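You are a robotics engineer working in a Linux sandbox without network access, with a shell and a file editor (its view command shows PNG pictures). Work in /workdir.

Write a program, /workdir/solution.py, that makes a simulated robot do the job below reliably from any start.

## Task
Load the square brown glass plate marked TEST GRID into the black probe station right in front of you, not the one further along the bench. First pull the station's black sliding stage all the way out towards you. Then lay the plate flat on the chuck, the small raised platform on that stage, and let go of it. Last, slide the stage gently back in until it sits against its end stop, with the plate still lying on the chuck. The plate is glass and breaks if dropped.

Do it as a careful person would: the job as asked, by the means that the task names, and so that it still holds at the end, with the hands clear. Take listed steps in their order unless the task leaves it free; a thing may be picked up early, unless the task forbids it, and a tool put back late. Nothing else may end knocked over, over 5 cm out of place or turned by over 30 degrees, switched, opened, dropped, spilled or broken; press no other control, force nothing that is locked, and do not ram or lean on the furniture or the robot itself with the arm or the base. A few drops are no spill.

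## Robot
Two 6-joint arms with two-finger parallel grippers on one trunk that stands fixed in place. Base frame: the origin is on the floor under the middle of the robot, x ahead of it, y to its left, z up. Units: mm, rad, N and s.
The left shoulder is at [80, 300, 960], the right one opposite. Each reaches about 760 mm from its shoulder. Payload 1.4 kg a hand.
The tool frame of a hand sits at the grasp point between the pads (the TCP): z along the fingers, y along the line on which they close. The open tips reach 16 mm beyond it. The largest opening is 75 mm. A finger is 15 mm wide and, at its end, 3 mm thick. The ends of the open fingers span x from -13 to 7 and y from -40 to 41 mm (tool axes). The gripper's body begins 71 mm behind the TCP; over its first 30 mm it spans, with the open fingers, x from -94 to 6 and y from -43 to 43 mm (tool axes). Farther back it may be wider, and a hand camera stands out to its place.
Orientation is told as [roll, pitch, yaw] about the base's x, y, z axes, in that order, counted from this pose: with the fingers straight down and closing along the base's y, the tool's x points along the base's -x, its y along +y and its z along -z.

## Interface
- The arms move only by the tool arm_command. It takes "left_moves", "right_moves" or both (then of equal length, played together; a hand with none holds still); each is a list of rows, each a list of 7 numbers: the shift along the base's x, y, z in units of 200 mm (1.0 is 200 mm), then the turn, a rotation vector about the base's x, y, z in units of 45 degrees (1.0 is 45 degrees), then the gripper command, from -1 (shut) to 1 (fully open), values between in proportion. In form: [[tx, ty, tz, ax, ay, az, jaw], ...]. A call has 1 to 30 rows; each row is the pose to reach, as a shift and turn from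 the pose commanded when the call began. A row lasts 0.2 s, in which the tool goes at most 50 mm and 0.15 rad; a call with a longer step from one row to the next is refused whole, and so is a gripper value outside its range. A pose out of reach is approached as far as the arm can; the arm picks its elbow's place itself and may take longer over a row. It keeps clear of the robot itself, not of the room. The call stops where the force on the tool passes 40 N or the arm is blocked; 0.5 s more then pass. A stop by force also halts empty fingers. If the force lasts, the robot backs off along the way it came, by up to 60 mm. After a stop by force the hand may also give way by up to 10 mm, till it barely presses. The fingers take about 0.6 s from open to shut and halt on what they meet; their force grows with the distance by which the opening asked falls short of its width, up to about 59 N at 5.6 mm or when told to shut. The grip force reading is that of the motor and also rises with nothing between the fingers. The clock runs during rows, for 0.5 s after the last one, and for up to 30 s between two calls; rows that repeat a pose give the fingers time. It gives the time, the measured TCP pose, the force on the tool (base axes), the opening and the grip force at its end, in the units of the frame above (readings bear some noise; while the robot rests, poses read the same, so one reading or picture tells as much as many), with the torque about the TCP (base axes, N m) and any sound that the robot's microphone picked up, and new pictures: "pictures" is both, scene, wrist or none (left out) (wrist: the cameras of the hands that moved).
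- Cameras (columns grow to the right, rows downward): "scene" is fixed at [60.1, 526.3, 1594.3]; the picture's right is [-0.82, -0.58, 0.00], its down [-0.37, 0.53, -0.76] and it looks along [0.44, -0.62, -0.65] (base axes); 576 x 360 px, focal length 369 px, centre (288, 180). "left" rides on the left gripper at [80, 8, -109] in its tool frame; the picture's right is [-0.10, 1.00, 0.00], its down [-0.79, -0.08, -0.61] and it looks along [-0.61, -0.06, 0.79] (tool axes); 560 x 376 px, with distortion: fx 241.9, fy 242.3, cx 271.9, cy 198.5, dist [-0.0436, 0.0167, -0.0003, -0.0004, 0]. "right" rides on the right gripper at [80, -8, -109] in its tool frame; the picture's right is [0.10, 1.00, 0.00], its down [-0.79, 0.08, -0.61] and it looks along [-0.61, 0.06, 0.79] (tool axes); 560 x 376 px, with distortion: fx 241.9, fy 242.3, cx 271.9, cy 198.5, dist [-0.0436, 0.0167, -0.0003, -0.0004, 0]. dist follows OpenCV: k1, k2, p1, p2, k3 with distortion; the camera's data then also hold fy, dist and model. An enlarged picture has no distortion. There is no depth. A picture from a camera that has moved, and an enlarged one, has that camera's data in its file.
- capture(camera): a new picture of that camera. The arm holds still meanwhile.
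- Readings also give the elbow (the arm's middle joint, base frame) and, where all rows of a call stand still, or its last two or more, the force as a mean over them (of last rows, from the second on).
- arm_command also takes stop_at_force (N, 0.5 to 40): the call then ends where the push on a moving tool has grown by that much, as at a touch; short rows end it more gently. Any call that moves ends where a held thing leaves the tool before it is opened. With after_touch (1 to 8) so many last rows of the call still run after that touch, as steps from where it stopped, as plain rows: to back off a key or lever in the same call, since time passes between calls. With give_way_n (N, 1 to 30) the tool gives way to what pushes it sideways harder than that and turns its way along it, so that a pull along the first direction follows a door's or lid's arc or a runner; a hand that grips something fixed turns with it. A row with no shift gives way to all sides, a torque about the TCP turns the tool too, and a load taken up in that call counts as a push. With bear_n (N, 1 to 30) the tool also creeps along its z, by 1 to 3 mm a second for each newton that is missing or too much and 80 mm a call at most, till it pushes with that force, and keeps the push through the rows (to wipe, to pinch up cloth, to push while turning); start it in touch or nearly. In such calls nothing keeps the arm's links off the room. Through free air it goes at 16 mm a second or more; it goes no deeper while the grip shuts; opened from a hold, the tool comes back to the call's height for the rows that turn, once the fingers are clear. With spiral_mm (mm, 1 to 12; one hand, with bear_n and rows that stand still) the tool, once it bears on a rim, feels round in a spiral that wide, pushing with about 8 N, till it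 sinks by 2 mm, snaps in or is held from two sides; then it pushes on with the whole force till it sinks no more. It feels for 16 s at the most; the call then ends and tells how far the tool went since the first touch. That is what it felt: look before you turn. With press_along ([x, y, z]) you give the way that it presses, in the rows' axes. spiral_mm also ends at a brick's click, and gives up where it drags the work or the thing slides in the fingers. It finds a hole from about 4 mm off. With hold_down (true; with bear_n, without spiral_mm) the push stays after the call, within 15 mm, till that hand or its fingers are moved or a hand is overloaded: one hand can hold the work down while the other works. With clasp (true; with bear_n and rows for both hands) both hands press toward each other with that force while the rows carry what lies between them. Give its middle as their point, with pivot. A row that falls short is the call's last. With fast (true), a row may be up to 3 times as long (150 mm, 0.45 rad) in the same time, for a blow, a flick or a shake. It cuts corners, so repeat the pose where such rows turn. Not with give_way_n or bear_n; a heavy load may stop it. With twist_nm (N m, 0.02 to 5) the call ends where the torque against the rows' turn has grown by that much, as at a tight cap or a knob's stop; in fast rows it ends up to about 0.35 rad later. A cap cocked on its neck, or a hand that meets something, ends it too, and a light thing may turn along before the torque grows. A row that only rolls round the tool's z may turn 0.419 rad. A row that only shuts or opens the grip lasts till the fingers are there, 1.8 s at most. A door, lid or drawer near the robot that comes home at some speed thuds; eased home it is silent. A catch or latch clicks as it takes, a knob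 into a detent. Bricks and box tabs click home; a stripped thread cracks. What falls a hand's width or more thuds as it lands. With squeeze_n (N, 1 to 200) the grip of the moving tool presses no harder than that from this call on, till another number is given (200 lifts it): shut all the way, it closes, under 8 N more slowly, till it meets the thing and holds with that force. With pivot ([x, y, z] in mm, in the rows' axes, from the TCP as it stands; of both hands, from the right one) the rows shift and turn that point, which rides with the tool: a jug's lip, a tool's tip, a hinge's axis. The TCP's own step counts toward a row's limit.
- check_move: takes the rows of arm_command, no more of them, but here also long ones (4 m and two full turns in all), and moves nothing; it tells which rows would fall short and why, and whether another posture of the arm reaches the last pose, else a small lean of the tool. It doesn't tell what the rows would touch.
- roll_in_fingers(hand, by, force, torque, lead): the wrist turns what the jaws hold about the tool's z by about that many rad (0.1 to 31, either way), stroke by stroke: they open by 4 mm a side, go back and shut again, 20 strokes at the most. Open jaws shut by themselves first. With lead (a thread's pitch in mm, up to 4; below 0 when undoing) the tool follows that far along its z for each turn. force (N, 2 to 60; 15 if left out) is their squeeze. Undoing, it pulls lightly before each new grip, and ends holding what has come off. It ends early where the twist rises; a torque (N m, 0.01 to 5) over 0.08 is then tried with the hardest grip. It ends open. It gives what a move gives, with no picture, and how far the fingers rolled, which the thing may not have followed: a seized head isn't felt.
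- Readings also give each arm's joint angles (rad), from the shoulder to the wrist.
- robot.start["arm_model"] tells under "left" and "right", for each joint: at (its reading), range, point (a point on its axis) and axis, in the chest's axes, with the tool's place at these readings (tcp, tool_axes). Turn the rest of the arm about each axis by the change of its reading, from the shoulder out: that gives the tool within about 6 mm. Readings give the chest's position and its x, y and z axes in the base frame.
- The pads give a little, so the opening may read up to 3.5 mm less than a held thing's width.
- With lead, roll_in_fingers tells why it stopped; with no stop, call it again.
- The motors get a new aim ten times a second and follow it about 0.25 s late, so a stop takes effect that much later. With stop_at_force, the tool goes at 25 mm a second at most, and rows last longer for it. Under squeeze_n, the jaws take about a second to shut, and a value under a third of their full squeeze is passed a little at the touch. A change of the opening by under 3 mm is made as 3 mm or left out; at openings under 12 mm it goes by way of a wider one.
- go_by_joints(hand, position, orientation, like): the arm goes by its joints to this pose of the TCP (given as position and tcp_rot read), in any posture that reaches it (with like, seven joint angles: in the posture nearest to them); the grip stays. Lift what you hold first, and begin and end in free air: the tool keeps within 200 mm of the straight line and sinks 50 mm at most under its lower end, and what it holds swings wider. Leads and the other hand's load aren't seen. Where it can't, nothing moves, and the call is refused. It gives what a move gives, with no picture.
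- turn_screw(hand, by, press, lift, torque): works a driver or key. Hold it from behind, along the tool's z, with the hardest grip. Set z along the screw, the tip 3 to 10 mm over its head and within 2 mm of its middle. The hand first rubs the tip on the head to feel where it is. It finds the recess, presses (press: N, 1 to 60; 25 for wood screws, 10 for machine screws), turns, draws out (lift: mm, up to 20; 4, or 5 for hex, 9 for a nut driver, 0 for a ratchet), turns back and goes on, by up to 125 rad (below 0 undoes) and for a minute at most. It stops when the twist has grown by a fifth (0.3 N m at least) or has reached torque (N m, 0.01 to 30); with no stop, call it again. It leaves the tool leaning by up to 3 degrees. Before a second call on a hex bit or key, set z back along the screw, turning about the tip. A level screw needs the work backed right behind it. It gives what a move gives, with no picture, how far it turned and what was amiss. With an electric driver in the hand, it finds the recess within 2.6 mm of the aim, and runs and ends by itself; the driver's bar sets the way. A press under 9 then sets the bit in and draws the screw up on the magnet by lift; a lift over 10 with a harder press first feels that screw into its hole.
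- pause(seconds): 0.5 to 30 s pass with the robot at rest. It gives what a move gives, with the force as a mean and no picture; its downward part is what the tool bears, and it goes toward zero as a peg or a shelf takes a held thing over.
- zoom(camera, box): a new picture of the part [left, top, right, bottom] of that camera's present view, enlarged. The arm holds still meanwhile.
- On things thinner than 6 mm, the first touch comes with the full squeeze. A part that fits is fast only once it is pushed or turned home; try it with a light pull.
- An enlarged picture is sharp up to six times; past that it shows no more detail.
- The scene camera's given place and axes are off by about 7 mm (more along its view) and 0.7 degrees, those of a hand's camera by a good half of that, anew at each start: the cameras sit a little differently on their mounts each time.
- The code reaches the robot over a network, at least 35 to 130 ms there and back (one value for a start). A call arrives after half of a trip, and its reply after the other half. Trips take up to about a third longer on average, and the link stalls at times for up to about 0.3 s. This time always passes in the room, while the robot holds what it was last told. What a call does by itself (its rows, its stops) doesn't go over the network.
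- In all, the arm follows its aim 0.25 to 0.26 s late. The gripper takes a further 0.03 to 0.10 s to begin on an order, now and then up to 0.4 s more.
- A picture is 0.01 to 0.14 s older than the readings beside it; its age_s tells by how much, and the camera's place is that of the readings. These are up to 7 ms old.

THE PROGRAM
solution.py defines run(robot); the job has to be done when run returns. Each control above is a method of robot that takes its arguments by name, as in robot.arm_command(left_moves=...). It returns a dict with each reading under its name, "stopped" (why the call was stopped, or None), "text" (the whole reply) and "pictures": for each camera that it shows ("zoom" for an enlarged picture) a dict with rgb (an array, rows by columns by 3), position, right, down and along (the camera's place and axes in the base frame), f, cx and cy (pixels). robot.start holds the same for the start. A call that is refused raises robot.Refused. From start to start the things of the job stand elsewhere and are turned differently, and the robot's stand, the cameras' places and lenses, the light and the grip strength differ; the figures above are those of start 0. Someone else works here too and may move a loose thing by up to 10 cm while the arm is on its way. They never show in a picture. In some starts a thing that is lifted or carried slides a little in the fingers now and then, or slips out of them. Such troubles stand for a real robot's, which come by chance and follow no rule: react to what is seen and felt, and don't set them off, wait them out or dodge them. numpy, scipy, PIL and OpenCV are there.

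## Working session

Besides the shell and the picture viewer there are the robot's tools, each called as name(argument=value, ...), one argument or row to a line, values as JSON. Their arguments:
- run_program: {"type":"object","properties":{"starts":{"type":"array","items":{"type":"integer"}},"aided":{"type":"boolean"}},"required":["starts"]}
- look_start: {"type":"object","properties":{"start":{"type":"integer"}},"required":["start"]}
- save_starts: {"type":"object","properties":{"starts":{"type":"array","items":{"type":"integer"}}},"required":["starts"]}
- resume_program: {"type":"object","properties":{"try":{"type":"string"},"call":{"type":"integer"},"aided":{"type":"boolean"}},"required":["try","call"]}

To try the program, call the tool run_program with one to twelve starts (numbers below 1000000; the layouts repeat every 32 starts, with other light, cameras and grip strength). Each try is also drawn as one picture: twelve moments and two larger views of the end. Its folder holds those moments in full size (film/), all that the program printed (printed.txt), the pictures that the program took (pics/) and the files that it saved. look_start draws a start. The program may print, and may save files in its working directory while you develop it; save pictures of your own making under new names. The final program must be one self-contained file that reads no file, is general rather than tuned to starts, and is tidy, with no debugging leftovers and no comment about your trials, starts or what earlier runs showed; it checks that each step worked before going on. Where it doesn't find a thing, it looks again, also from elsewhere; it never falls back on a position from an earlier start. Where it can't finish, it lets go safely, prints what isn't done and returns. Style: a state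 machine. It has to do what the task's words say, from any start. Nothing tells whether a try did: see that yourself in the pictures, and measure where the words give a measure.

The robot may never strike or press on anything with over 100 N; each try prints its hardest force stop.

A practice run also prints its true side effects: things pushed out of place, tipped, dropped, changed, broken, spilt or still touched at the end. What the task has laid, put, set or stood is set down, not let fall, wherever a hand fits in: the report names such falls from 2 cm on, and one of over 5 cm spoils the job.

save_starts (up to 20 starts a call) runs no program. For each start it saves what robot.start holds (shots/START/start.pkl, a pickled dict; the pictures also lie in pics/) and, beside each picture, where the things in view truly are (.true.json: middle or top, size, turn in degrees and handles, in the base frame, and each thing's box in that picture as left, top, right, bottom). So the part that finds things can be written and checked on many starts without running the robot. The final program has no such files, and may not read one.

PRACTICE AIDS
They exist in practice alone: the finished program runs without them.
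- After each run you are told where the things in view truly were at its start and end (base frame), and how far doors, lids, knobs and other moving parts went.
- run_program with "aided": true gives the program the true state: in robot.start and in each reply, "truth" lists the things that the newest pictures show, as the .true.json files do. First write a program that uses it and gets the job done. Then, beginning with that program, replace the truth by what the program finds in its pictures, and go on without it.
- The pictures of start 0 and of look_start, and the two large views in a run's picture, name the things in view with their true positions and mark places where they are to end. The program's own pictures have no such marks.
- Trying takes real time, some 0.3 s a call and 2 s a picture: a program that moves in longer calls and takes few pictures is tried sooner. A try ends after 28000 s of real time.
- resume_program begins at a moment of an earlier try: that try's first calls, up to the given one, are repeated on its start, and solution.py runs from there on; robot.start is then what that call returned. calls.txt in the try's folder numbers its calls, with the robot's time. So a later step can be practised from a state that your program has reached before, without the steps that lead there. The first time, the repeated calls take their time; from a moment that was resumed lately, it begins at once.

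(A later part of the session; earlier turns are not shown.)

```bash
cd /workdir && cat mk.sh && cat solution.py && wc -l src/*.py && cat src/a_geom.py src/c_robot.py
```

```text
#!/bin/sh
cd /workdir; if [ "$1" = final ]; then cat src/[abcd]_*.py > solution.py; else cat src/[abcd]_*.py dbg.py > solution.py; fi; python3 -c "import solution"
"""Load the TEST GRID plate into the probe station.

The grid printed on the plate serves as a target that shows how far each arm's
readings are off. With that known, the left hand pulls the stage out, the right
hand slides a corner of the plate over the bench's edge, and the left hand takes
the plate by that corner, lays it on the chuck and eases the stage home.

Units are mm, rad and N, except where degrees are named.
"""
from collections import Counter
from itertools import product

import cv2
import numpy as np
from scipy.optimize import least_squares, minimize
from scipy.spatial import cKDTree
from scipy.spatial.transform import Rotation
from scipy.special import erf

STEPS = ('pull the stage out', 'lay the plate on the chuck', 'slide the stage home')
MOST_VISITS = 14
MOST_FAILURES = 4

UP = np.array([0.0, 0.0, 1.0])

# The plate. Its frame lies in the middle of the top face, the text towards -y.
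PLATE_SIDE = 127.0
PLATE_THICK = 2.0
PLATE_REACH = PLATE_SIDE / np.sqrt(2)
GRID_PITCH = 9.2
GRID_SHIFT = np.array([0.0, 3.5])
GRID_CELLS = {(i, j) for i in range(10) for j in range(10) if np.hypot(i - 4.5, j - 4.5) < 5}

# The station. Its frame lies in the middle of the chuck's top with the stage
# home, x pointing into the station.
CHUCK_RADIUS = 52.0
CHUCK_RINGS = (12.5, 27.0, 41.5)
CHUCK_HEIGHT = 205.0
STAGE_TRAVEL = 190.0
HANDLE = np.array([-99.0, 12.0, -103.0])
STATION_BASE = ([-190, -185, -210], [250, 185, -155])
STATION_PARTS = (STATION_BASE,
                 ([-190, -155, -160], [250, 150, -95]),     # switch boxes
                 ([-226, -137, -145], [-190, 137, -110]),   # switch levers
                 ([-195, -190, -95], [250, 190, 100]),      # posts, platen and lift lever
                 ([-300, -85, -150], [-100, 75, 0]))        # the stage, pulled out

# The robot.
FULL_OPENING = 75.0
TIP_LENGTH = 16.0
FINGERTIP = np.array([7.0, 0.0, TIP_LENGTH])
MOUNTING_PLATE = ([-160, -400, 0], [160, 400, 860])
WRIST_CLEARANCE = 56.0
ROW_TIME = 0.2
ROW_UNITS = np.array([200.0] * 3 + [np.pi / 4] * 3)

# Likely errors: a camera's shift and turn, then for an arm the offsets of its joints.
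SCENE_SPREAD = [6.0] * 3 + [0.008] * 3
ARM_SPREAD = [4.0] * 3 + [0.006] * 3 + [0.012] * 3 + [0.04, 0.04, 0.06]
SIGHTING_NOISE = np.array([1.5] * 3 + [0.003] * 3)

# Where to search: middle and half widths.
BENCH_AREA = (np.array([600.0, -280.0, 902.0]), (190, 290))
STATION_AREA = (np.array([785.0, 40.0]), (150, 200))

# The room is free before this x. Parked hands: the TCP's place and the hand's angles.
FREE_BEFORE = 440.0
PARKED = dict(left=([340, 200, 1130], (-10, 25, 90)), right=([330, -520, 1080], (-20, 55, 0)))

# Viewpoints in front of the bench: the TCP's place, the hand's roll in degrees,
# and how far above the thing to aim.
RIGHT_ON_BENCH = (([400, -300, 1090], 0, 0), ([400, -330, 1070], 70, 0), ([400, -400, 1040], 20, 0),
                  ([370, -280, 1010], -20, 0), ([400, -200, 1040], -70, 0))
LEFT_ON_BENCH = (([380, -30, 1080], -45, 0), ([370, -60, 1070], 10, 0), ([400, -40, 1040], 80, 0),
                 ([330, -130, 1020], 90, 0))
RIGHT_ON_GRIP = (([370, -340, 1040], 135, 0), ([360, -380, 1020], 90, 0), ([360, -380, 1020], 0, 0))
LEFT_ON_CHUCK = (([420, 120, 1330], 90, 180), ([410, 100, 1240], 90, 100), ([430, 30, 1270], 90, 160))
RIGHT_ON_CHUCK = (([400, -50, 1330], -90, 180), ([430, -100, 1330], -90, 180), ([380, -100, 1330], 90, 120))

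# How the handle is taken: heading, slope and roll in degrees, from the grip that
# best clears the switch boxes to the one that reaches farthest.
HANDLE_GRIPS = ((-12, 31, 90), (-12, 28, 90), (-12, 25, 92), (-15, 24, 95), (-18, 22, 98), (-20, 19, 100))
SPARE_REACH = 24.0

# How the plate is offered at the bench's edge and taken.
OFFER_DEPTH = 28.0
OFFER_SPAN = (-250.0, -215.0)
OFFER_HEADING = np.radians(-22)
GRIP_DEPTH = 29.0
PRESS_DEPTH = 20.0
PRESS_STYLES = ((72.0, (52, 46), 0), (0.0, (52,), 0), (0.0, (36,), 90))     # opening, dips, roll
STROKE_POSES = 9
SLIDE_PER_TURN = 220.0
TURN_LEEWAY = np.radians(7)

# How the plate is carried and laid down.
LANE = 115.0
HOVER = 65.0
PLACING_HEADING = np.radians(-40)
RELEASE_OPENING = 38.0


class Trouble(Exception):
    """A step did not work."""


# ---------------------------------------------------------------- geometry

def pose(position, axes=np.eye(3)):
    T = np.eye(4)
    T[:3, :3], T[:3, 3] = axes, position
    return T


def carry(T, points):
    return np.asarray(points, float) @ T[:3, :3].T + T[:3, 3]


def relative(T, points):
    return carry(np.linalg.inv(T), points)


def turn(vector):
    return cv2.Rodrigues(np.asarray(vector, float))[0]


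def level_pose(position, yaw):
    return pose(position, turn(UP * yaw))


def levelled(T):
    return level_pose(T[:3, 3], yaw_of(T[:3, 0]))


def yaw_of(vector):
    return np.arctan2(vector[1], vector[0])


def tilt_of(T):
    return np.arccos(min(T[2, 2], 1.0))


def heading(yaw):
    return np.array([np.cos(yaw), np.sin(yaw), 0.0])


def flat(xy):
    return np.concatenate([xy, np.zeros_like(xy[..., :1])], -1)


def circle(middle, radius):
    return middle + [radius * heading(k * np.pi / 4) for k in range(8)]


def wrap(angle, period=2 * np.pi):
    return (angle + period / 2) % period - period / 2


def shifted(T, by):
    return pose(T[:3, 3] + by, T[:3, :3])


def backed(T, by):
    """A tool pose drawn back along its fingers."""
    return shifted(T, -by * T[:3, 2])


def raised(T, by):
    """A tool pose lifted, and drawn back a little to spare the arm's reach."""
    return shifted(T, by * (UP - 0.3 * heading(yaw_of(T[:3, 2]))))


def dipped(T, by):
    """A tool pose with the fingers pointing lower by this angle."""
    return pose(T[:3, 3], turn(by * heading(yaw_of(T[:3, 2]) + np.pi / 2)) @ T[:3, :3])


def difference(A, B):
    """Shift and turn, in the base's axes, that lead from pose B to pose A."""
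    return np.r_[A[:3, 3] - B[:3, 3], Rotation.from_matrix(A[:3, :3] @ B[:3, :3].T).as_rotvec()]


def apart(A, B):
    return np.linalg.norm(A[:2, 3] - B[:2, 3])


def stepped(T, step):
    return pose(T[:3, 3] + step[:3], turn(step[3:]) @ T[:3, :3])


def hand_axes(yaw, dip, roll):
    """Tool axes from degrees: the fingers' heading, their dip below level, and a
    roll that is 0 with the camera underneath and 90 with the camera on the left."""
    lean = Rotation.from_euler('ZYX', [yaw, dip, roll], degrees=True).as_matrix()
    return lean @ np.array([[0.0, 0, 1], [0, 1, 0], [-1, 0, 0]])


def hand_outline(opening):
    """Points along the edges of the fingers, the gripper's body and the camera, in the tool's frame."""
    points = []
    for side, (tip_x, root_x) in product((-1, 1), ((7, 6), (-13, -80))):
        root = [root_x, side * (opening / 2 + 25), -60]
        points += [np.linspace([tip_x, side * (opening / 2 + 3), TIP_LENGTH], root, 8),
                   np.linspace([root_x, side * 45, -71], [root_x * 1.2, side * 45, -101], 3)]
    camera = list(product((60, 100), (-30, 20), (-100, -135)))
    return np.vstack(points + [camera])


def clearance(points, boxes):
    return min(np.linalg.norm(np.clip(points, low, high) - points, axis=1).min() for low, high in boxes)


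def plate_outline(plate):
    corners = circle(np.zeros(3), PLATE_REACH)[1::2]
    return carry(plate, np.linspace(corners, np.roll(corners, 1, axis=0), 8).reshape(-1, 3))


def same_edge(A, B):
    offset = np.linalg.inv(A) @ B
    return abs(offset[0, 3]) < 12 and abs(yaw_of(offset[:3, 0])) < 0.06


def diagonal_near(plate, yaw):
    """The heading of the plate's diagonal that lies nearest to this one."""
    return yaw + wrap(yaw_of(plate[:3, 0]) + np.pi / 4 - yaw, np.pi / 2)


def lies_on_chuck(plate, chuck):
    offset = relative(chuck, plate[:3, 3])
    return np.linalg.norm(offset[:2]) < CHUCK_RADIUS / 2 and abs(offset[2]) < 12 and tilt_of(plate) < 0.04


def run(robot):
    s = robot.start
    print({k: s[k] for k in ('left_position','left_tcp_rot','left_joint angles','left_elbow','right_elbow','right_position')})
    for d in ((-70,0,0),(-70,0,15),(-70,0,30),(-70,0,60),(-70,30,0),(-70,30,30),(-70,-20,0),(-50,0,0)):
        for yaw in (0,-15):
            r = robot.check_move(left_moves=[[v/200 for v in d]+[0,0,yaw/45,-1]])
            print(d, yaw, r['text'][:130])
  232 src/a_geom.py
  277 src/b_vision.py
  275 src/c_robot.py
  482 src/d_job.py
 1266 total
"""Load the TEST GRID plate into the probe station.

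The grid printed on the plate serves as a target that shows how far each arm's
readings are off. With that known, the left hand pulls the stage out, the right
hand slides a corner of the plate over the bench's edge, and the left hand takes
the plate by that corner, lays it on the chuck and eases the stage home.

Units are mm, rad and N, except where degrees are named.
"""
from collections import Counter
from itertools import product

import cv2
import numpy as np
from scipy.optimize import least_squares, minimize
from scipy.spatial import cKDTree
from scipy.spatial.transform import Rotation
from scipy.special import erf

STEPS = ('pull the stage out', 'lay the plate on the chuck', 'slide the stage home')
MOST_VISITS = 14
MOST_FAILURES = 4

UP = np.array([0.0, 0.0, 1.0])

# The plate. Its frame lies in the middle of the top face, the text towards -y.
PLATE_SIDE = 127.0
PLATE_THICK = 2.0
PLATE_REACH = PLATE_SIDE / np.sqrt(2)
GRID_PITCH = 9.2
GRID_SHIFT = np.array([0.0, 3.5])
GRID_CELLS = {(i, j) for i in range(10) for j in range(10) if np.hypot(i - 4.5, j - 4.5) < 5}

# The station. Its frame lies in the middle of the chuck's top with the stage
# home, x pointing into the station.
CHUCK_RADIUS = 52.0
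CHUCK_RINGS = (12.5, 27.0, 41.5)
CHUCK_HEIGHT = 205.0
STAGE_TRAVEL = 190.0
HANDLE = np.array([-99.0, 12.0, -103.0])
STATION_BASE = ([-190, -185, -210], [250, 185, -155])
STATION_PARTS = (STATION_BASE,
                 ([-190, -155, -160], [250, 150, -95]),     # switch boxes
                 ([-226, -137, -145], [-190, 137, -110]),   # switch levers
                 ([-195, -190, -95], [250, 190, 100]),      # posts, platen and lift lever
                 ([-300, -85, -150], [-100, 75, 0]))        # the stage, pulled out

# The robot.
FULL_OPENING = 75.0
TIP_LENGTH = 16.0
FINGERTIP = np.array([7.0, 0.0, TIP_LENGTH])
MOUNTING_PLATE = ([-160, -400, 0], [160, 400, 860])
WRIST_CLEARANCE = 56.0
ROW_TIME = 0.2
ROW_UNITS = np.array([200.0] * 3 + [np.pi / 4] * 3)

# Likely errors: a camera's shift and turn, then for an arm the offsets of its joints.
SCENE_SPREAD = [6.0] * 3 + [0.008] * 3
ARM_SPREAD = [4.0] * 3 + [0.006] * 3 + [0.012] * 3 + [0.04, 0.04, 0.06]
SIGHTING_NOISE = np.array([1.5] * 3 + [0.003] * 3)

# Where to search: middle and half widths.
BENCH_AREA = (np.array([600.0, -280.0, 902.0]), (190, 290))
STATION_AREA = (np.array([785.0, 40.0]), (150, 200))

# The room is free before this x. Parked hands: the TCP's place and the hand's angles.
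FREE_BEFORE = 440.0
PARKED = dict(left=([340, 200, 1130], (-10, 25, 90)), right=([330, -520, 1080], (-20, 55, 0)))

# Viewpoints in front of the bench: the TCP's place, the hand's roll in degrees,
# and how far above the thing to aim.
RIGHT_ON_BENCH = (([400, -300, 1090], 0, 0), ([400, -330, 1070], 70, 0), ([400, -400, 1040], 20, 0),
                  ([370, -280, 1010], -20, 0), ([400, -200, 1040], -70, 0))
LEFT_ON_BENCH = (([380, -30, 1080], -45, 0), ([370, -60, 1070], 10, 0), ([400, -40, 1040], 80, 0),
                 ([330, -130, 1020], 90, 0))
RIGHT_ON_GRIP = (([370, -340, 1040], 135, 0), ([360, -380, 1020], 90, 0), ([360, -380, 1020], 0, 0))
LEFT_ON_CHUCK = (([420, 120, 1330], 90, 180), ([410, 100, 1240], 90, 100), ([430, 30, 1270], 90, 160))
RIGHT_ON_CHUCK = (([400, -50, 1330], -90, 180), ([430, -100, 1330], -90, 180), ([380, -100, 1330], 90, 120))

# How the handle is taken: heading, slope and roll in degrees, from the grip that
# best clears the switch boxes to the one that reaches farthest.
HANDLE_GRIPS = ((-12, 31, 90), (-12, 28, 90), (-12, 25, 92), (-15, 24, 95), (-18, 22, 98), (-20, 19, 100))
SPARE_REACH = 24.0

# How the plate is offered at the bench's edge and taken.
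OFFER_DEPTH = 28.0
OFFER_SPAN = (-250.0, -215.0)
OFFER_HEADING = np.radians(-22)
GRIP_DEPTH = 29.0
PRESS_DEPTH = 20.0
PRESS_STYLES = ((72.0, (52, 46), 0), (0.0, (52,), 0), (0.0, (36,), 90))     # opening, dips, roll
STROKE_POSES = 9
SLIDE_PER_TURN = 220.0
TURN_LEEWAY = np.radians(7)

# How the plate is carried and laid down.
LANE = 115.0
HOVER = 65.0
PLACING_HEADING = np.radians(-40)
RELEASE_OPENING = 38.0


class Trouble(Exception):
    """A step did not work."""


# ---------------------------------------------------------------- geometry

def pose(position, axes=np.eye(3)):
    T = np.eye(4)
    T[:3, :3], T[:3, 3] = axes, position
    return T


def carry(T, points):
    return np.asarray(points, float) @ T[:3, :3].T + T[:3, 3]


def relative(T, points):
    return carry(np.linalg.inv(T), points)


def turn(vector):
    return cv2.Rodrigues(np.asarray(vector, float))[0]


def level_pose(position, yaw):
    return pose(position, turn(UP * yaw))


def levelled(T):
    return level_pose(T[:3, 3], yaw_of(T[:3, 0]))


def yaw_of(vector):
    return np.arctan2(vector[1], vector[0])


def tilt_of(T):
    return np.arccos(min(T[2, 2], 1.0))


def heading(yaw):
    return np.array([np.cos(yaw), np.sin(yaw), 0.0])


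def flat(xy):
    return np.concatenate([xy, np.zeros_like(xy[..., :1])], -1)


def circle(middle, radius):
    return middle + [radius * heading(k * np.pi / 4) for k in range(8)]


def wrap(angle, period=2 * np.pi):
    return (angle + period / 2) % period - period / 2


def shifted(T, by):
    return pose(T[:3, 3] + by, T[:3, :3])


def backed(T, by):
    """A tool pose drawn back along its fingers."""
    return shifted(T, -by * T[:3, 2])


def raised(T, by):
    """A tool pose lifted, and drawn back a little to spare the arm's reach."""
    return shifted(T, by * (UP - 0.3 * heading(yaw_of(T[:3, 2]))))


def dipped(T, by):
    """A tool pose with the fingers pointing lower by this angle."""
    return pose(T[:3, 3], turn(by * heading(yaw_of(T[:3, 2]) + np.pi / 2)) @ T[:3, :3])


def difference(A, B):
    """Shift and turn, in the base's axes, that lead from pose B to pose A."""
    return np.r_[A[:3, 3] - B[:3, 3], Rotation.from_matrix(A[:3, :3] @ B[:3, :3].T).as_rotvec()]


def apart(A, B):
    return np.linalg.norm(A[:2, 3] - B[:2, 3])


def stepped(T, step):
    return pose(T[:3, 3] + step[:3], turn(step[3:]) @ T[:3, :3])


def hand_axes(yaw, dip, roll):
    """Tool axes from degrees: the fingers' heading, their dip below level, and a
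    roll that is 0 with the camera underneath and 90 with the camera on the left."""
    lean = Rotation.from_euler('ZYX', [yaw, dip, roll], degrees=True).as_matrix()
    return lean @ np.array([[0.0, 0, 1], [0, 1, 0], [-1, 0, 0]])


def hand_outline(opening):
    """Points along the edges of the fingers, the gripper's body and the camera, in the tool's frame."""
    points = []
    for side, (tip_x, root_x) in product((-1, 1), ((7, 6), (-13, -80))):
        root = [root_x, side * (opening / 2 + 25), -60]
        points += [np.linspace([tip_x, side * (opening / 2 + 3), TIP_LENGTH], root, 8),
                   np.linspace([root_x, side * 45, -71], [root_x * 1.2, side * 45, -101], 3)]
    camera = list(product((60, 100), (-30, 20), (-100, -135)))
    return np.vstack(points + [camera])


def clearance(points, boxes):
    return min(np.linalg.norm(np.clip(points, low, high) - points, axis=1).min() for low, high in boxes)


def plate_outline(plate):
    corners = circle(np.zeros(3), PLATE_REACH)[1::2]
    return carry(plate, np.linspace(corners, np.roll(corners, 1, axis=0), 8).reshape(-1, 3))


def same_edge(A, B):
    offset = np.linalg.inv(A) @ B
    return abs(offset[0, 3]) < 12 and abs(yaw_of(offset[:3, 0])) < 0.06


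def diagonal_near(plate, yaw):
    """The heading of the plate's diagonal that lies nearest to this one."""
    return yaw + wrap(yaw_of(plate[:3, 0]) + np.pi / 4 - yaw, np.pi / 2)


def lies_on_chuck(plate, chuck):
    offset = relative(chuck, plate[:3, 3])
    return np.linalg.norm(offset[:2]) < CHUCK_RADIUS / 2 and abs(offset[2]) < 12 and tilt_of(plate) < 0.04


# --------------------------------------------------------- cameras and arms

class Camera:
    """A camera whose given pose is off by a shift and a turn: errors[:6]."""

    def __init__(self, robot, name, spread):
        self.robot, self.name = robot, name
        self.spread, self.errors = np.array(spread), np.zeros(len(spread))
        self.lens = robot.start['pictures'][name]

    def joints(self):
        return None

    def camera_pose(self, view, errors):
        return view.given @ pose(errors[:3], turn(errors[3:6]))

    def current(self):
        """The camera as it stands, for aiming; it takes no new picture."""
        return View(self.lens, self)

    def capture(self):
        return View(self.robot.capture(camera=self.name)['pictures'][self.name], self)

    def zoom(self, points, margin):
        """An enlarged picture of these points, or None where they are out of view."""
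        view = self.current()
        pixels = view.project(points)
        depth = np.linalg.norm(np.mean(points, axis=0) - view.pose[:3, 3])
        pad = margin * view.focal[0] / depth
        size = view.gray.shape[::-1]
        low, high = np.clip(pixels.min(0) - pad, 0, size), np.clip(pixels.max(0) + pad, 0, size)
        if (high - low).min() < 12:
            return None
        box = [int(v) for v in np.r_[low, high]]
        return View(self.robot.zoom(camera=self.name, box=box)['pictures']['zoom'], self)


class Arm(Camera):
    """An arm and the camera on it. Poses passed in and out are true ones: the
    offsets of the joints' readings (errors[6:]) are allowed for in here."""

    def __init__(self, robot, name, readings):
        super().__init__(robot, name, ARM_SPREAD)
        self.readings = readings
        model = robot.start['arm_model'][name]
        chest = pose(robot.start['chest position'], np.array(robot.start['chest axes']).T)
        self.real = [k for k, axis in enumerate(model['axis']) if any(axis)]
        self.zero = np.array(model['at'])[self.real]
        self.limits = np.array(model['range'])[self.real]
        self.pivots = carry(chest, model['point'])[self.real]
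        axes = np.array(model['axis'])[self.real] @ chest[:3, :3].T
        self.axes = axes / np.linalg.norm(axes, axis=1, keepdims=True)
        tool_axes = Rotation.from_matrix(np.array(model['tool_axes']).T).as_matrix()
        self.tool = chest @ pose(model['tcp'], tool_axes)
        self.aim = self.read_pose()
        self.mount = np.linalg.inv(self.aim) @ View(self.lens, self).given
        self.opening = FULL_OPENING

    def reading(self, what):
        return np.array(self.readings[self.name + '_' + what])

    def joints(self):
        return self.reading('joint angles')[self.real]

    def read_pose(self):
        lean = Rotation.from_euler('xyz', self.reading('tcp_rot')).as_matrix()
        return pose(self.reading('position'), lean @ np.diag([-1.0, 1, -1]))

    def chain(self, joints):
        """The tool's pose at these joint angles, and the joints' pivots and axes."""
        T, pivots, axes = np.eye(4), [], []
        for pivot, axis, angle in zip(self.pivots, self.axes, joints - self.zero):
            pivots.append(carry(T, pivot))
            axes.append(T[:3, :3] @ axis)
            R = turn(axis * angle)
            T = T @ pose(pivot - R @ pivot, R)
        return T @ self.tool, np.array(pivots), np.array(axes)

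    def correction(self, joints, errors):
        return self.chain(joints + errors[6:])[0] @ np.linalg.inv(self.chain(joints)[0])

    def camera_pose(self, view, errors):
        return self.correction(view.joints, errors) @ super().camera_pose(view, errors)

    def current(self):
        view = super().current()
        view.given = self.read_pose() @ self.mount
        return view

    @property
    def pose(self):
        return self.correction(self.joints(), self.errors) @ self.read_pose()

    def solve(self, target, joints):
        """True joint angles for the target, sought from the given ones, or None."""
        for _ in range(40):
            T, pivots, axes = self.chain(joints)
            miss = difference(target, T) * [1, 1, 1, 200, 200, 200]
            if np.linalg.norm(miss) < 0.02:
                return joints
            J = np.vstack([np.cross(axes, T[:3, 3] - pivots).T, 200 * axes.T])
            step = np.linalg.solve(J.T @ J + 4 * np.eye(6), J.T @ miss)
            joints = joints + step / max(1, abs(step).max() / 0.3)
            joints = np.clip(joints, *(self.limits + self.errors[6:, None]).T)
        return None

    def solve_clear(self, target, joints):
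        """Like solve, with the hand dipped where the wrist would meet the robot's mounting plate."""
        for dip in np.arange(0, 0.2, 0.006):
            joints = self.solve(dipped(target, dip), joints)
            if joints is None:
                break
            wrist = self.chain(joints - self.errors[6:])[1][3]
            if clearance(wrist[None], [MOUNTING_PLATE]) > WRIST_CLEARANCE:
                break
        return joints

    def room(self, joints):
        """How far the nearest joint is from its end."""
        if joints is None:
            return -1.0
        read = joints - self.errors[6:]
        return min((read - self.limits[:, 0]).min(), (self.limits[:, 1] - read).min())

    def room_at(self, target):
        joints = self.solve(target, self.zero)
        return self.room(self.solve(target, self.joints()) if joints is None else joints)

    def reaches(self, *targets):
        return all(self.room_at(target) > 0.05 for target in targets)

    def aimed_joints(self):
        joints = self.solve(self.aim, self.joints())
        return (self.joints() if joints is None else joints) + self.errors[6:]

    def plan(self, targets, speed=180.0, spin=0.55):
        """Aims, one a row, along straight lines through the targets; None if out of reach."""
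        joints = self.aimed_joints()
        here, aims = self.chain(joints)[0], []
        for target in targets:
            way = difference(target, here)
            seconds = max(np.linalg.norm(way[:3]) / speed, np.linalg.norm(way[3:]) / spin)
            rows = max(1, int(np.ceil(seconds / ROW_TIME)))
            for row in range(1, rows + 1):
                joints = self.solve_clear(stepped(here, way * row / rows), joints)
                if joints is None:
                    return None
                aims.append(self.chain(joints - self.errors[6:])[0])
            here = target
        return aims

    def play(self, aims):
        """Sends the aims as rows; raises Trouble where the robot stops early."""
        jaw = 2 * self.opening / FULL_OPENING - 1
        for first in range(0, len(aims), 30):
            batch = aims[first:first + 30]
            rows = [[float(v) for v in difference(aim, self.aim) / ROW_UNITS] + [jaw] for aim in batch]
            reply = self.robot.arm_command(**{self.name + '_moves': rows})
            self.readings.update(reply)
            stop = reply['stopped'] or next((key for key in reply if 'out of reach' in key), None)
            self.aim = self.read_pose() if stop else batch[-1]
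            if stop:
                raise Trouble('the %s hand was stopped: %s' % (self.name, stop))

    def move(self, *targets, speed=180.0, spin=0.55):
        aims = self.plan(targets, speed, spin)
        if aims is None:
            raise Trouble('the %s hand cannot reach its next pose' % self.name)
        self.play(aims)

    def follow(self, *targets, speed=60.0, spin=0.4):
        """Like move, but the aim keeps its present lead on the tool, and so its push."""
        lead = difference(self.chain(self.aimed_joints())[0], self.pose)
        self.move(*[stepped(target, lead) for target in targets], speed=speed, spin=spin)

    def nudge(self, shift, speed=60.0):
        self.follow(shifted(self.pose, shift), speed=speed)

    def settle(self, target, within=1.5, lean=0.008):
        """Works against the joints' friction till the tool is at the target."""
        for _ in range(6):
            miss = difference(target, self.pose)
            if np.linalg.norm(miss[:3]) < within and np.linalg.norm(miss[3:]) < lean:
                break
            self.follow(target)

    def creep(self, way, step, stall, free, most):
        """Steps along the way till two steps take the tool less than `stall` mm; tells whether
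        that happened. A stall within the first `free` mm is put down to the joints' friction."""
        start, gone = self.pose[:3, 3], [0.0]
        while gone[-1] < most and len(gone) * step < most + 30:
            self.nudge(way * step, speed=10.0)
            gone.append((self.pose[:3, 3] - start) @ way)
            if len(gone) > 2 and gone[-1] > free and gone[-1] - gone[-3] < stall:
                return True
        return False

    def relax(self, lead=0.0):
        """Aims at the place where the tool is, so that it no longer pushes."""
        self.play(self.plan([shifted(self.pose, 2 * UP + lead)], speed=30.0) or [self.read_pose()])

    def grip(self, opening):
        self.opening = opening
        self.play([self.aim] * 3)

    def looking_at(self, point, position, roll):
        """The pose at this position that shows the point clear of the fingers (roll in degrees)."""
        sight = turn([0, -np.radians(14), 0])[:, 2]

        def miss(angles):
            axes = hand_axes(*angles, roll)
            way = point - position - axes @ self.mount[:3, 3]
            return axes @ sight - way / np.linalg.norm(way)

        return pose(position, hand_axes(*least_squares(miss, [0.0, 30.0]).x, roll))

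    def go_look(self, point, viewpoint):
        """Moves to the viewpoint, facing the point, unless that is out of reach."""
        position, roll, above = viewpoint
        target = self.looking_at(point + above * UP, np.array(position, float), roll)
        if self.plan([target]) is None:
            return False
        self.move(target)
        return True


class Calibration:
    """Errors of the arms and cameras, from sightings of the plate lying level on the bench."""

    def __init__(self, cameras):
        self.cameras = cameras
        self.sightings = []
        self.places = []

    def fit(self, places):
        """Least squares, with sighting k showing the plate at its place number places[k]."""
        def unpack(scaled):
            parts = np.split(scaled, np.cumsum([len(camera.spread) for camera in self.cameras]))
            return {camera: part * camera.spread for camera, part in zip(self.cameras, parts)}

        def misfit(scaled):
            errors = unpack(scaled)
            plates = [view.source.camera_pose(view, errors[view.source]) @ seen for view, seen in self.sightings]
            height = np.mean([plate[2, 3] for plate in plates])
            rows = []
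            for place in sorted(set(places)):
                group = [plate for plate, k in zip(plates, places) if k == place]
                middle = np.mean([plate[:3, 3] for plate in group], axis=0)
                mean = level_pose([*middle[:2], height], yaw_of(sum(plate[:3, 0] for plate in group)))
                rows += [difference(plate, mean) / SIGHTING_NOISE for plate in group]
            return np.r_[np.ravel(rows), scaled]

        start = np.concatenate([camera.errors / camera.spread for camera in self.cameras])
        fit = least_squares(misfit, start, method='lm', xtol=1e-3, ftol=1e-3)
        return dict(cost=2 * fit.cost, errors=unpack(fit.x), places=places)

    def add(self, view, in_camera):
        """Takes in a sighting. Where it fits badly, tries whether the plate was moved
        between two sightings or whether one of them is an odd one out."""
        self.sightings.append((view, in_camera))
        places = self.places + (self.places[-1:] or [0])
        best, count, new = self.fit(places), len(places), max(places) + 1
        if best['cost'] > 10 * count:
            moved = [places[:k] + [p + new for p in places[k:]] for k in range(1, count)]
            odd = [places[:k] + [new] + places[k + 1:] for k in range(1, count - 1)]
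            other = min(map(self.fit, moved + odd), key=lambda fit: fit['cost'], default=best)
            best = other if other['cost'] < best['cost'] - 45 else best
        for camera in self.cameras:
            camera.errors = best['errors'][camera]
        self.places = best['places']

    def count(self, arm):
        return sum(view.source is arm for view, _ in self.sightings)
```

```bash
cd /workdir && cat src/d_job.py
```

```text
# ----------------------------------------------------------------- the job

class Job:
    """A state machine: each state is a method that returns the next one."""

    def __init__(self, robot):
        readings = dict(robot.start)
        self.troubles = (Trouble, robot.Refused, cv2.error, ValueError)
        self.left, self.right = Arm(robot, 'left', readings), Arm(robot, 'right', readings)
        self.scene = Camera(robot, 'scene', SCENE_SPREAD)
        self.calibration = Calibration([self.left, self.right, self.scene])
        self.station = self.chuck = self.edge = self.plate = None
        self.edges_seen = {}    # the bench's edge as each viewpoint showed it
        self.held = None        # the plate's pose in the left hand
        self.laid = None        # the plate's pose on the chuck
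        self.out = 0.0          # how far the stage is out
        self.at_stop = False    # whether its last slide ended on an end stop
        self.steps_done = 0

    # Looking.

    def sight_plate(self, camera, near, yaw=None):
        """An enlarged picture of the place and the plate's pose in that camera, or None."""
        sizes = ((PLATE_REACH, 30), (70, 8)) if yaw is None else ((50, 10), (PLATE_REACH, 30))
        for radius, margin in sizes:
            view = camera.zoom(circle(near, radius), margin)
            seen = plate_in_camera(view, near, yaw) if view else None
            if seen is not None:
                return view, seen
        return None

    def measure_plate(self, camera, expected):
        sighting = self.sight_plate(camera, expected[:3, 3], yaw_of(expected[:3, 0]))
        return sighting[0].pose @ sighting[1] if sighting else None

    def measure_chuck(self, camera, expected):
        view = camera.zoom(circle(expected[:3, 3], CHUCK_RADIUS), 20)
        return chuck_pose(view, expected[:3, 3]) if view else None

    def measure_from(self, arm, viewpoints, measure, expected):
        """Tries the viewpoints in turn till the measure gives a pose; else None."""
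        for viewpoint in viewpoints:
            found = measure(arm, expected) if arm.go_look(expected[:3, 3], viewpoint) else None
            if found is not None:
                return found
        return None

    def spot_plate(self, camera):
        """Looks for the plate on the bench, first where it last lay; gives the sighting or None."""
        def places():
            if self.plate is not None:
                yield self.plate[:3, 3]
            yield from plate_candidates(camera.capture(), *BENCH_AREA)

        for near in places():
            sighting = self.sight_plate(camera, near)
            if sighting:
                self.plate = levelled(sighting[0].pose @ sighting[1])
                return sighting
        return None

    def spot_plate_from(self, arm, viewpoint):
        places = [BENCH_AREA[0]] if self.plate is None else [self.plate[:3, 3], BENCH_AREA[0]]
        return self.spot_plate(arm) if any(arm.go_look(place, viewpoint) for place in places) else None

    def learn_from(self, sighting):
        if sighting:
            self.calibration.add(*sighting)
            self.plate = levelled(sighting[0].pose @ sighting[1])

    def measure_stage(self, measure, rider):
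        """Finds how far the stage is out from a thing that rides on it, given in the
        chuck's frame; gives that thing's pose."""
        for out in sorted(np.linspace(0, STAGE_TRAVEL, 5), key=lambda out: abs(out - self.out)):
            found = self.measure_from(self.left, LEFT_ON_CHUCK, measure, self.station @ pose([-out, 0, 0]) @ rider)
            if found is not None:
                self.out = rider[0, 3] - relative(self.station, found[:3, 3])[0]
                return found
        raise Trouble('it is not to be seen where the stage stands')

    def adopt(self, plate):
        """Takes over a measure of the plate from a new posture. A small difference is the arm's
        error, which holds for the bench's edge too; a large one means that the plate was moved."""
        if plate is None or apart(plate, self.plate) > 18:
            raise Trouble('the plate is no longer where it was')
        self.edge = shifted(self.edge, difference(plate, self.plate)[:3])
        self.plate = levelled(plate)

    def check_unmoved(self, plate, within):
        now = self.measure_plate(self.right, plate)
        if now is None or apart(now, plate) > within:
            raise Trouble('the plate is no longer where it was')

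    def measure_hold(self):
        """Sees how the plate sits in the left hand."""
        expected = self.left.pose @ self.held
        plate = self.measure_plate(self.right, expected)
        if plate is None:
            plate = self.measure_from(self.right, RIGHT_ON_CHUCK, self.measure_plate, expected)
        if plate is not None:
            self.held = np.linalg.inv(self.left.pose) @ plate
        self.check_hold()

    def holds_plate(self):
        return self.held is not None and self.left.reading('finger_gap') > 0.5

    def check_hold(self):
        if not self.holds_plate():
            raise Trouble('the plate is not in the hand')

    # Moving about.

    def park(self, arm):
        position, angles = PARKED[arm.name]
        arm.move(pose(position, hand_axes(*angles)))

    def withdraw(self, arm):
        """Opens an empty hand, draws it back along its fingers and parks it."""
        arm.relax()
        arm.grip(max(arm.opening, RELEASE_OPENING))
        for _ in range(4):
            if arm.pose[0, 3] > FREE_BEFORE - 60 and arm.reaches(backed(arm.pose, 55)):
                arm.nudge(-50 * arm.pose[:3, 2])
        self.park(arm)
        arm.aim = arm.read_pose()

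    # The stage.

    def handle_grip(self):
        """The left hand's pose on the handle: the first grip that can take the stage all the way home."""
        inward = self.station[:3, 0]
        for yaw, slope, roll in HANDLE_GRIPS:
            axes = turn([0, np.radians(slope), 0]) @ hand_axes(yaw, 0, roll)
            grip = backed(self.station @ pose(HANDLE, axes), 5)
            if self.left.reaches(shifted(grip, SPARE_REACH * inward)):
                break
        return shifted(grip, -self.out * inward)

    def before_handle(self, grip):
        """The pose on the line of approach that lies clear of the station."""
        depth = relative(self.station, grip[:3, 3])[0]
        return backed(grip, np.clip(depth + 340, 45, 170))

    def slide_stage(self, direction):
        """Takes the handle and slides the stage out (-1) or in (1), creeping onto the end stop."""
        left, grip, way = self.left, self.handle_grip(), direction * self.station[:3, 0]
        remaining = self.out if direction > 0 else STAGE_TRAVEL - self.out
        left.opening, self.at_stop = 45.0, False
        left.move(self.before_handle(grip))
        left.move(backed(grip, 45), speed=110)
        left.settle(backed(grip, 45), within=2.5, lean=0.015)
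        for gap, step in ((20, 25), (0, 20)):
            left.nudge(step * grip[:3, 2])
            left.settle(backed(grip, gap), within=2.2, lean=0.015)
        left.grip(0.0)
        if not 5 < left.reading('finger_gap') < 16:
            raise Trouble('the fingers missed the handle')
        start = left.pose[:3, 3]
        try:
            left.nudge(way * max(remaining - 12, 0), speed=45)
            ahead = remaining - (left.pose[:3, 3] - start) @ way
            self.at_stop = left.creep(way, step=3.5, stall=4.0, free=ahead - 6, most=ahead + 12)
        finally:
            grip = pose(left.pose[:3, 3], grip[:3, :3])
            self.out -= (grip[:3, 3] - start) @ self.station[:3, 0]
            left.relax(lead=4 * way)
            left.grip(45.0)
        for gap in (4, 10, 18, 30):
            left.follow(backed(grip, gap))
        left.move(self.before_handle(grip), speed=110)
        if not self.at_stop:
            raise Trouble('the stage met no end stop')

    # Sliding the plate to the bench's edge.

    def corner_grip(self):
        """The left hand's pose on the plate's near corner."""
        yaw = diagonal_near(self.plate, yaw_of(self.edge[:3, 0]) + OFFER_HEADING)
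        place = self.plate[:3, 3] - (PLATE_REACH - GRIP_DEPTH + TIP_LENGTH) * heading(yaw)
        return pose(place, hand_axes(np.degrees(yaw), 0, 90))

    def by_station(self):
        """Whether the plate lies under the station's base or close to it."""
        return clearance(relative(self.station, plate_outline(self.plate)), [STATION_BASE]) < 12

    def on_offer(self):
        """Whether the plate can be taken as it lies: fingers off the bench, plate clear of the station."""
        grip = self.corner_grip()
        return (relative(self.edge, carry(grip, FINGERTIP))[0] < -8 and not self.by_station()
                and min(self.left.room_at(backed(grip, by)) for by in (-5, 90)) > 0.15)

    def offer_misses(self):
        """The shift and the turn that would lay the plate's corner over the edge.
        A plate by the station first comes straight out, past the station's feet."""
        middle, yaw = self.plate[:3, 3], yaw_of(self.edge[:3, 0]) + OFFER_HEADING
        too_deep = relative(self.edge, middle)[0] - OFFER_DEPTH
        if too_deep > 12 and self.by_station():
            return -too_deep * self.edge[:3, 0], 0.0
        goal = carry(self.edge, [OFFER_DEPTH, np.clip(middle[1], *OFFER_SPAN) - self.edge[1, 3], 0])
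        return flat((goal - middle)[:2]), yaw - diagonal_near(self.plate, yaw)

    def stroke(self, hand, opening, spare=0.0):
        """Poses that lead the plate to the edge with the fingertips on top, as far as that is safe
        with this much to spare. The plate turns only while it slides, so a short way with much
        turning takes a swerve."""
        shift, spin = self.offer_misses()
        spin = spin if opening and abs(spin) > TURN_LEEWAY else 0.0
        swerve = np.sqrt(max((SLIDE_PER_TURN * spin) ** 2 - shift @ shift, 0)) / 2 * -self.edge[:3, 1]
        middle, outline, poses = self.plate[:3, 3], hand_outline(opening), []
        tips = FINGERTIP + np.outer([1, -1], [0, opening / 2, 0])
        if abs(relative(self.plate, carry(hand, tips))).max() > PLATE_SIDE / 2 - 3 - spare:
            return poses
        for part in np.linspace(0, 1, STROKE_POSES):
            place = middle + part * shift + (1 - abs(2 * part - 1)) * swerve
            T = level_pose(place, part * spin) @ pose(-middle) @ hand
            if not (relative(self.edge, carry(T, tips))[:, 0].min() > 12 + spare
                    and clearance(relative(self.station, carry(T, outline)), STATION_PARTS) > 6 + spare
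                    and self.right.reaches(backed(T, -10 - spare))):
                break
            poses.append(T)
        return poses

    def pressing_pose(self):
        """Where to set the fingertips down, and how far apart, for a long stroke."""
        ahead, spin = yaw_of(self.edge[:3, 0]), self.offer_misses()[1]
        best = (0, None, None)
        for opening, dips, roll in PRESS_STYLES:
            for aside, beyond, dip, swing in product((0, -20, -45), (6, -12, -30, -48, -66), dips, (0, 20, -20)):
                yaw = ahead - 0.6 * spin + np.radians(swing)
                axes = hand_axes(np.degrees(yaw), dip, roll)
                touch = pose(carry(level_pose(self.plate[:3, 3], yaw), [beyond, aside, 0]) - axes @ FINGERTIP, axes)
                length = len(self.stroke(touch, opening, spare=8))
                if length > best[0] and self.right.reaches(raised(touch, 20), raised(touch, 50)):
                    best = (length, touch, opening)
                if best[0] == STROKE_POSES:
                    break
            if best[0] > 3:
                break
        if best[0] < 2:
            raise Trouble('the fingertips cannot get onto the plate')
        return best[1:]

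    def drag_plate(self):
        """With the fingertips pressed on the plate, strokes and looks in turn."""
        right = self.right
        for _ in range(7):
            poses = self.stroke(right.pose, right.opening)
            if len(poses) < 2:
                return
            right.follow(*poses[1:], speed=50, spin=0.3)
            self.plate = shifted(self.plate, 0.85 * flat(difference(right.pose, poses[0])[:2]))
            now = self.measure_plate(right, self.plate)
            if now is None:
                return
            self.plate = levelled(now)
            if relative(self.edge, self.plate[:3, 3])[0] < OFFER_DEPTH + 4 and self.on_offer():
                return

    # Carrying the plate.

    def holding_pose(self, place, above):
        """The left hand's pose that holds the plate this far above a place."""
        return shifted(place, above * UP) @ np.linalg.inv(self.held)

    def place_on_chuck(self):
        """The plate's pose on the chuck that has the hand at its placing heading."""
        yaw = yaw_of(self.station[:3, 0]) + PLACING_HEADING - yaw_of(np.linalg.inv(self.held)[:3, 2])
        return level_pose(self.chuck[:3, 3] + PLATE_THICK * UP, yaw)

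    def carry_before(self, place, above):
        """Lifts the plate and takes it along a lane in front of the bench till it faces the place."""
        def in_lane(T):
            return shifted(T, -(relative(self.edge, T[:3, 3])[0] + LANE) * self.edge[:3, 0])

        left = self.left
        left.settle(shifted(left.pose, 35 * UP), within=8, lean=0.03)
        start, end = in_lane(left.pose), in_lane(self.holding_pose(place, above))
        low, high = sorted((start, end), key=lambda T: T[2, 3])
        left.move(start, pose([*low[:2, 3], high[2, 3]], high[:3, :3]), end, speed=120, spin=0.3)

    def set_down(self, place):
        """Lowers the plate from just above the place till it rests, and lets go."""
        left = self.left
        gap = (left.pose @ self.held)[2, 3] - place[2, 3]
        if not left.creep(-UP, step=2.0, stall=1.0, free=gap - 4, most=gap + 8):
            raise Trouble('the plate does not come to rest')
        left.grip(12.0)
        self.held = None
        left.grip(RELEASE_OPENING)
        left.move(backed(left.pose, 45), speed=40)
        left.move(backed(left.pose, 70))

    # States.

    def raise_hands(self):
        self.left.move(pose([330, 280, 1000], hand_axes(0, 70, 0)))
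        self.right.move(pose([340, -300, 990], hand_axes(0, 80, 0)))
        return self.calibrate

    def calibrate(self):
        """The right camera looks both before and after the left one, in case the plate is moved meanwhile."""
        left, right = self.left, self.right
        for arm, viewpoints in ((right, RIGHT_ON_BENCH[:3]), (left, LEFT_ON_BENCH), (right, RIGHT_ON_BENCH[3:])):
            for viewpoint in viewpoints:
                self.learn_from(self.spot_plate_from(arm, viewpoint))
            self.park(arm)
            if not self.calibration.count(self.scene):
                self.learn_from(self.spot_plate(self.scene) if self.plate is None
                                else self.sight_plate(self.scene, self.plate[:3, 3]))
        if min(self.calibration.count(left), self.calibration.count(right)) < 3:
            raise Trouble('the hand cameras saw too little of the plate')
        return self.find_station

    def find_station(self):
        middle = np.r_[STATION_AREA[0], self.plate[2, 3] - PLATE_THICK + CHUCK_HEIGHT]
        for viewpoint in LEFT_ON_CHUCK:
            if self.left.go_look(middle, viewpoint):
                for near in chuck_candidates(self.left.capture(), middle, STATION_AREA[1]):
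                    chuck = self.measure_chuck(self.left, pose(near))
                    if chuck is not None and abs(chuck[2, 3] - middle[2]) < 15:
                        self.station = chuck
                        return self.pull_stage
        raise Trouble('the chuck is not to be seen')

    def pull_stage(self):
        self.slide_stage(-1)
        return self.check_pulled

    def check_pulled(self):
        self.chuck = self.measure_stage(self.measure_chuck, np.eye(4))
        if self.out < STAGE_TRAVEL - 10 or not self.at_stop:
            return self.pull_stage
        self.out, self.steps_done = STAGE_TRAVEL, 1
        self.park(self.left)
        return self.find_edge

    def find_edge(self):
        """The edge is trusted only where a second viewpoint has shown it in the same place."""
        for k, viewpoint in enumerate(RIGHT_ON_BENCH):
            if not self.spot_plate_from(self.right, viewpoint):
                continue
            on_bench = self.plate[:3, 3] - PLATE_THICK * UP
            edge = bench_edge(self.right.capture(), on_bench, yaw_of(self.station[:3, 0]))
            if edge is None:
                continue
            self.edges_seen[k] = edge
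            if sum(same_edge(edge, other) for other in self.edges_seen.values()) > 1:
                self.edge = edge
                return self.take_plate if self.on_offer() else self.slide_plate
        self.park(self.right)
        self.spot_plate(self.scene)
        raise Trouble('the plate and the edge of the bench are not to be seen')

    def slide_plate(self):
        right = self.right
        touch, right.opening = self.pressing_pose()
        hover = raised(touch, 20)
        right.move(raised(touch, 50), hover)
        right.settle(hover, within=5)
        self.adopt(self.measure_plate(right, self.plate))
        landed, ahead = shifted(hover, -20 * UP), heading(yaw_of(touch[:3, 2]))
        right.move(landed, shifted(landed, -PRESS_DEPTH * (UP + 0.55 * ahead)), speed=30)
        self.adopt(self.measure_plate(right, self.plate))
        self.drag_plate()
        right.relax()
        right.follow(raised(right.pose, 45))
        right.opening = FULL_OPENING
        return self.find_edge

    def take_plate(self):
        """The left camera sets the grip; the right one watches the plate till the fingers have shut."""
        left, right = self.left, self.right
        watched = self.measure_from(right, RIGHT_ON_GRIP, self.measure_plate, self.plate)
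        if watched is None:
            raise Trouble('the right camera gets no view of the plate')
        self.adopt(self.measure_from(left, LEFT_ON_BENCH[::-1], self.measure_plate, self.plate))
        grip = self.corner_grip()
        left.opening = 44.0
        left.move(shifted(backed(grip, 60), 50 * UP), backed(grip, 50))
        left.settle(backed(grip, 45), within=3, lean=0.01)
        self.check_unmoved(watched, 3)
        left.nudge(42 * grip[:3, 2])
        left.settle(shifted(grip, UP))
        left.grip(0.0)
        self.check_unmoved(watched, 6)
        self.held = np.linalg.inv(left.pose) @ self.plate
        self.check_hold()
        self.laid = np.linalg.inv(self.chuck) @ self.place_on_chuck()
        self.park(right)
        return self.carry_plate

    def carry_plate(self):
        self.carry_before(self.place_on_chuck(), HOVER)
        chuck = self.measure_from(self.right, RIGHT_ON_CHUCK, self.measure_chuck, self.chuck)
        self.chuck = self.chuck if chuck is None else chuck
        self.check_hold()
        self.left.move(self.holding_pose(self.place_on_chuck(), HOVER), speed=100, spin=0.3)
        return self.lay_plate

    def lay_plate(self):
        self.measure_hold()
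        for above in (40, 16, 7):
            self.left.settle(self.holding_pose(self.place_on_chuck(), above), within=above / 5)
            self.measure_hold()
        self.set_down(self.place_on_chuck())
        return self.check_laid

    def check_laid(self):
        expected = self.chuck @ self.laid
        plate = self.measure_from(self.right, RIGHT_ON_CHUCK, self.measure_plate, expected)
        self.park(self.right)
        if plate is None:
            plate = self.measure_from(self.left, LEFT_ON_CHUCK, self.measure_plate, expected)
        if plate is None:
            self.park(self.left)
            return self.find_edge
        self.laid = np.linalg.inv(self.chuck) @ plate
        if not lies_on_chuck(plate, self.chuck):
            raise Trouble('the plate does not lie flat on the chuck')
        self.steps_done = 2
        return self.push_stage

    def push_stage(self):
        self.slide_stage(1)
        return self.check_home

    def check_home(self):
        plate = self.measure_stage(self.measure_plate, self.laid)
        if self.out > 10 or not self.at_stop:
            return self.push_stage
        if not lies_on_chuck(plate, self.station):
            raise Trouble('the plate no longer lies flat on the chuck')
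        self.steps_done = 3
        self.park(self.left)
        return None

    # Running.

    def recover(self, state):
        """Gets clear after a state has failed, and tells where to go on."""
        if self.holds_plate():
            return self.carry_plate
        self.held = None
        self.withdraw(self.right)
        self.withdraw(self.left)
        return {self.pull_stage: self.check_pulled, self.push_stage: self.check_home,
                self.slide_plate: self.find_edge, self.take_plate: self.find_edge,
                self.carry_plate: self.check_laid, self.lay_plate: self.check_laid}.get(state, state)

    def give_up(self):
        """Lays a held plate back on the bench and takes the hands away."""
        if self.holds_plate():
            self.held = np.linalg.inv(self.corner_grip()) @ self.plate
            self.park(self.right)
            self.carry_before(self.plate, 35)
            self.left.move(self.holding_pose(self.plate, 35), speed=100, spin=0.3)
            self.left.settle(self.holding_pose(self.plate, 7))
            self.set_down(self.plate)
        self.withdraw(self.right)
        self.withdraw(self.left)

    def run(self):
        state, failed, visits, failures = self.raise_hands, False, Counter(), Counter()
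        while state and visits[state] < MOST_VISITS and failures[state] < MOST_FAILURES:
            visits[state] += 1
            try:
                state, failed = self.recover(state) if failed else state(), False
            except self.troubles as trouble:
                print('%s: %s' % (state.__name__, trouble))
                failures[state] += 1
                failed = True
        if state:
            try:
                self.give_up()
            except self.troubles as trouble:
                print('while letting go: %s' % trouble)
        undone = STEPS[self.steps_done:]
        print('Not done: ' + '; '.join(undone) if undone else 'Done.')


def run(robot):
    Job(robot).run()
```

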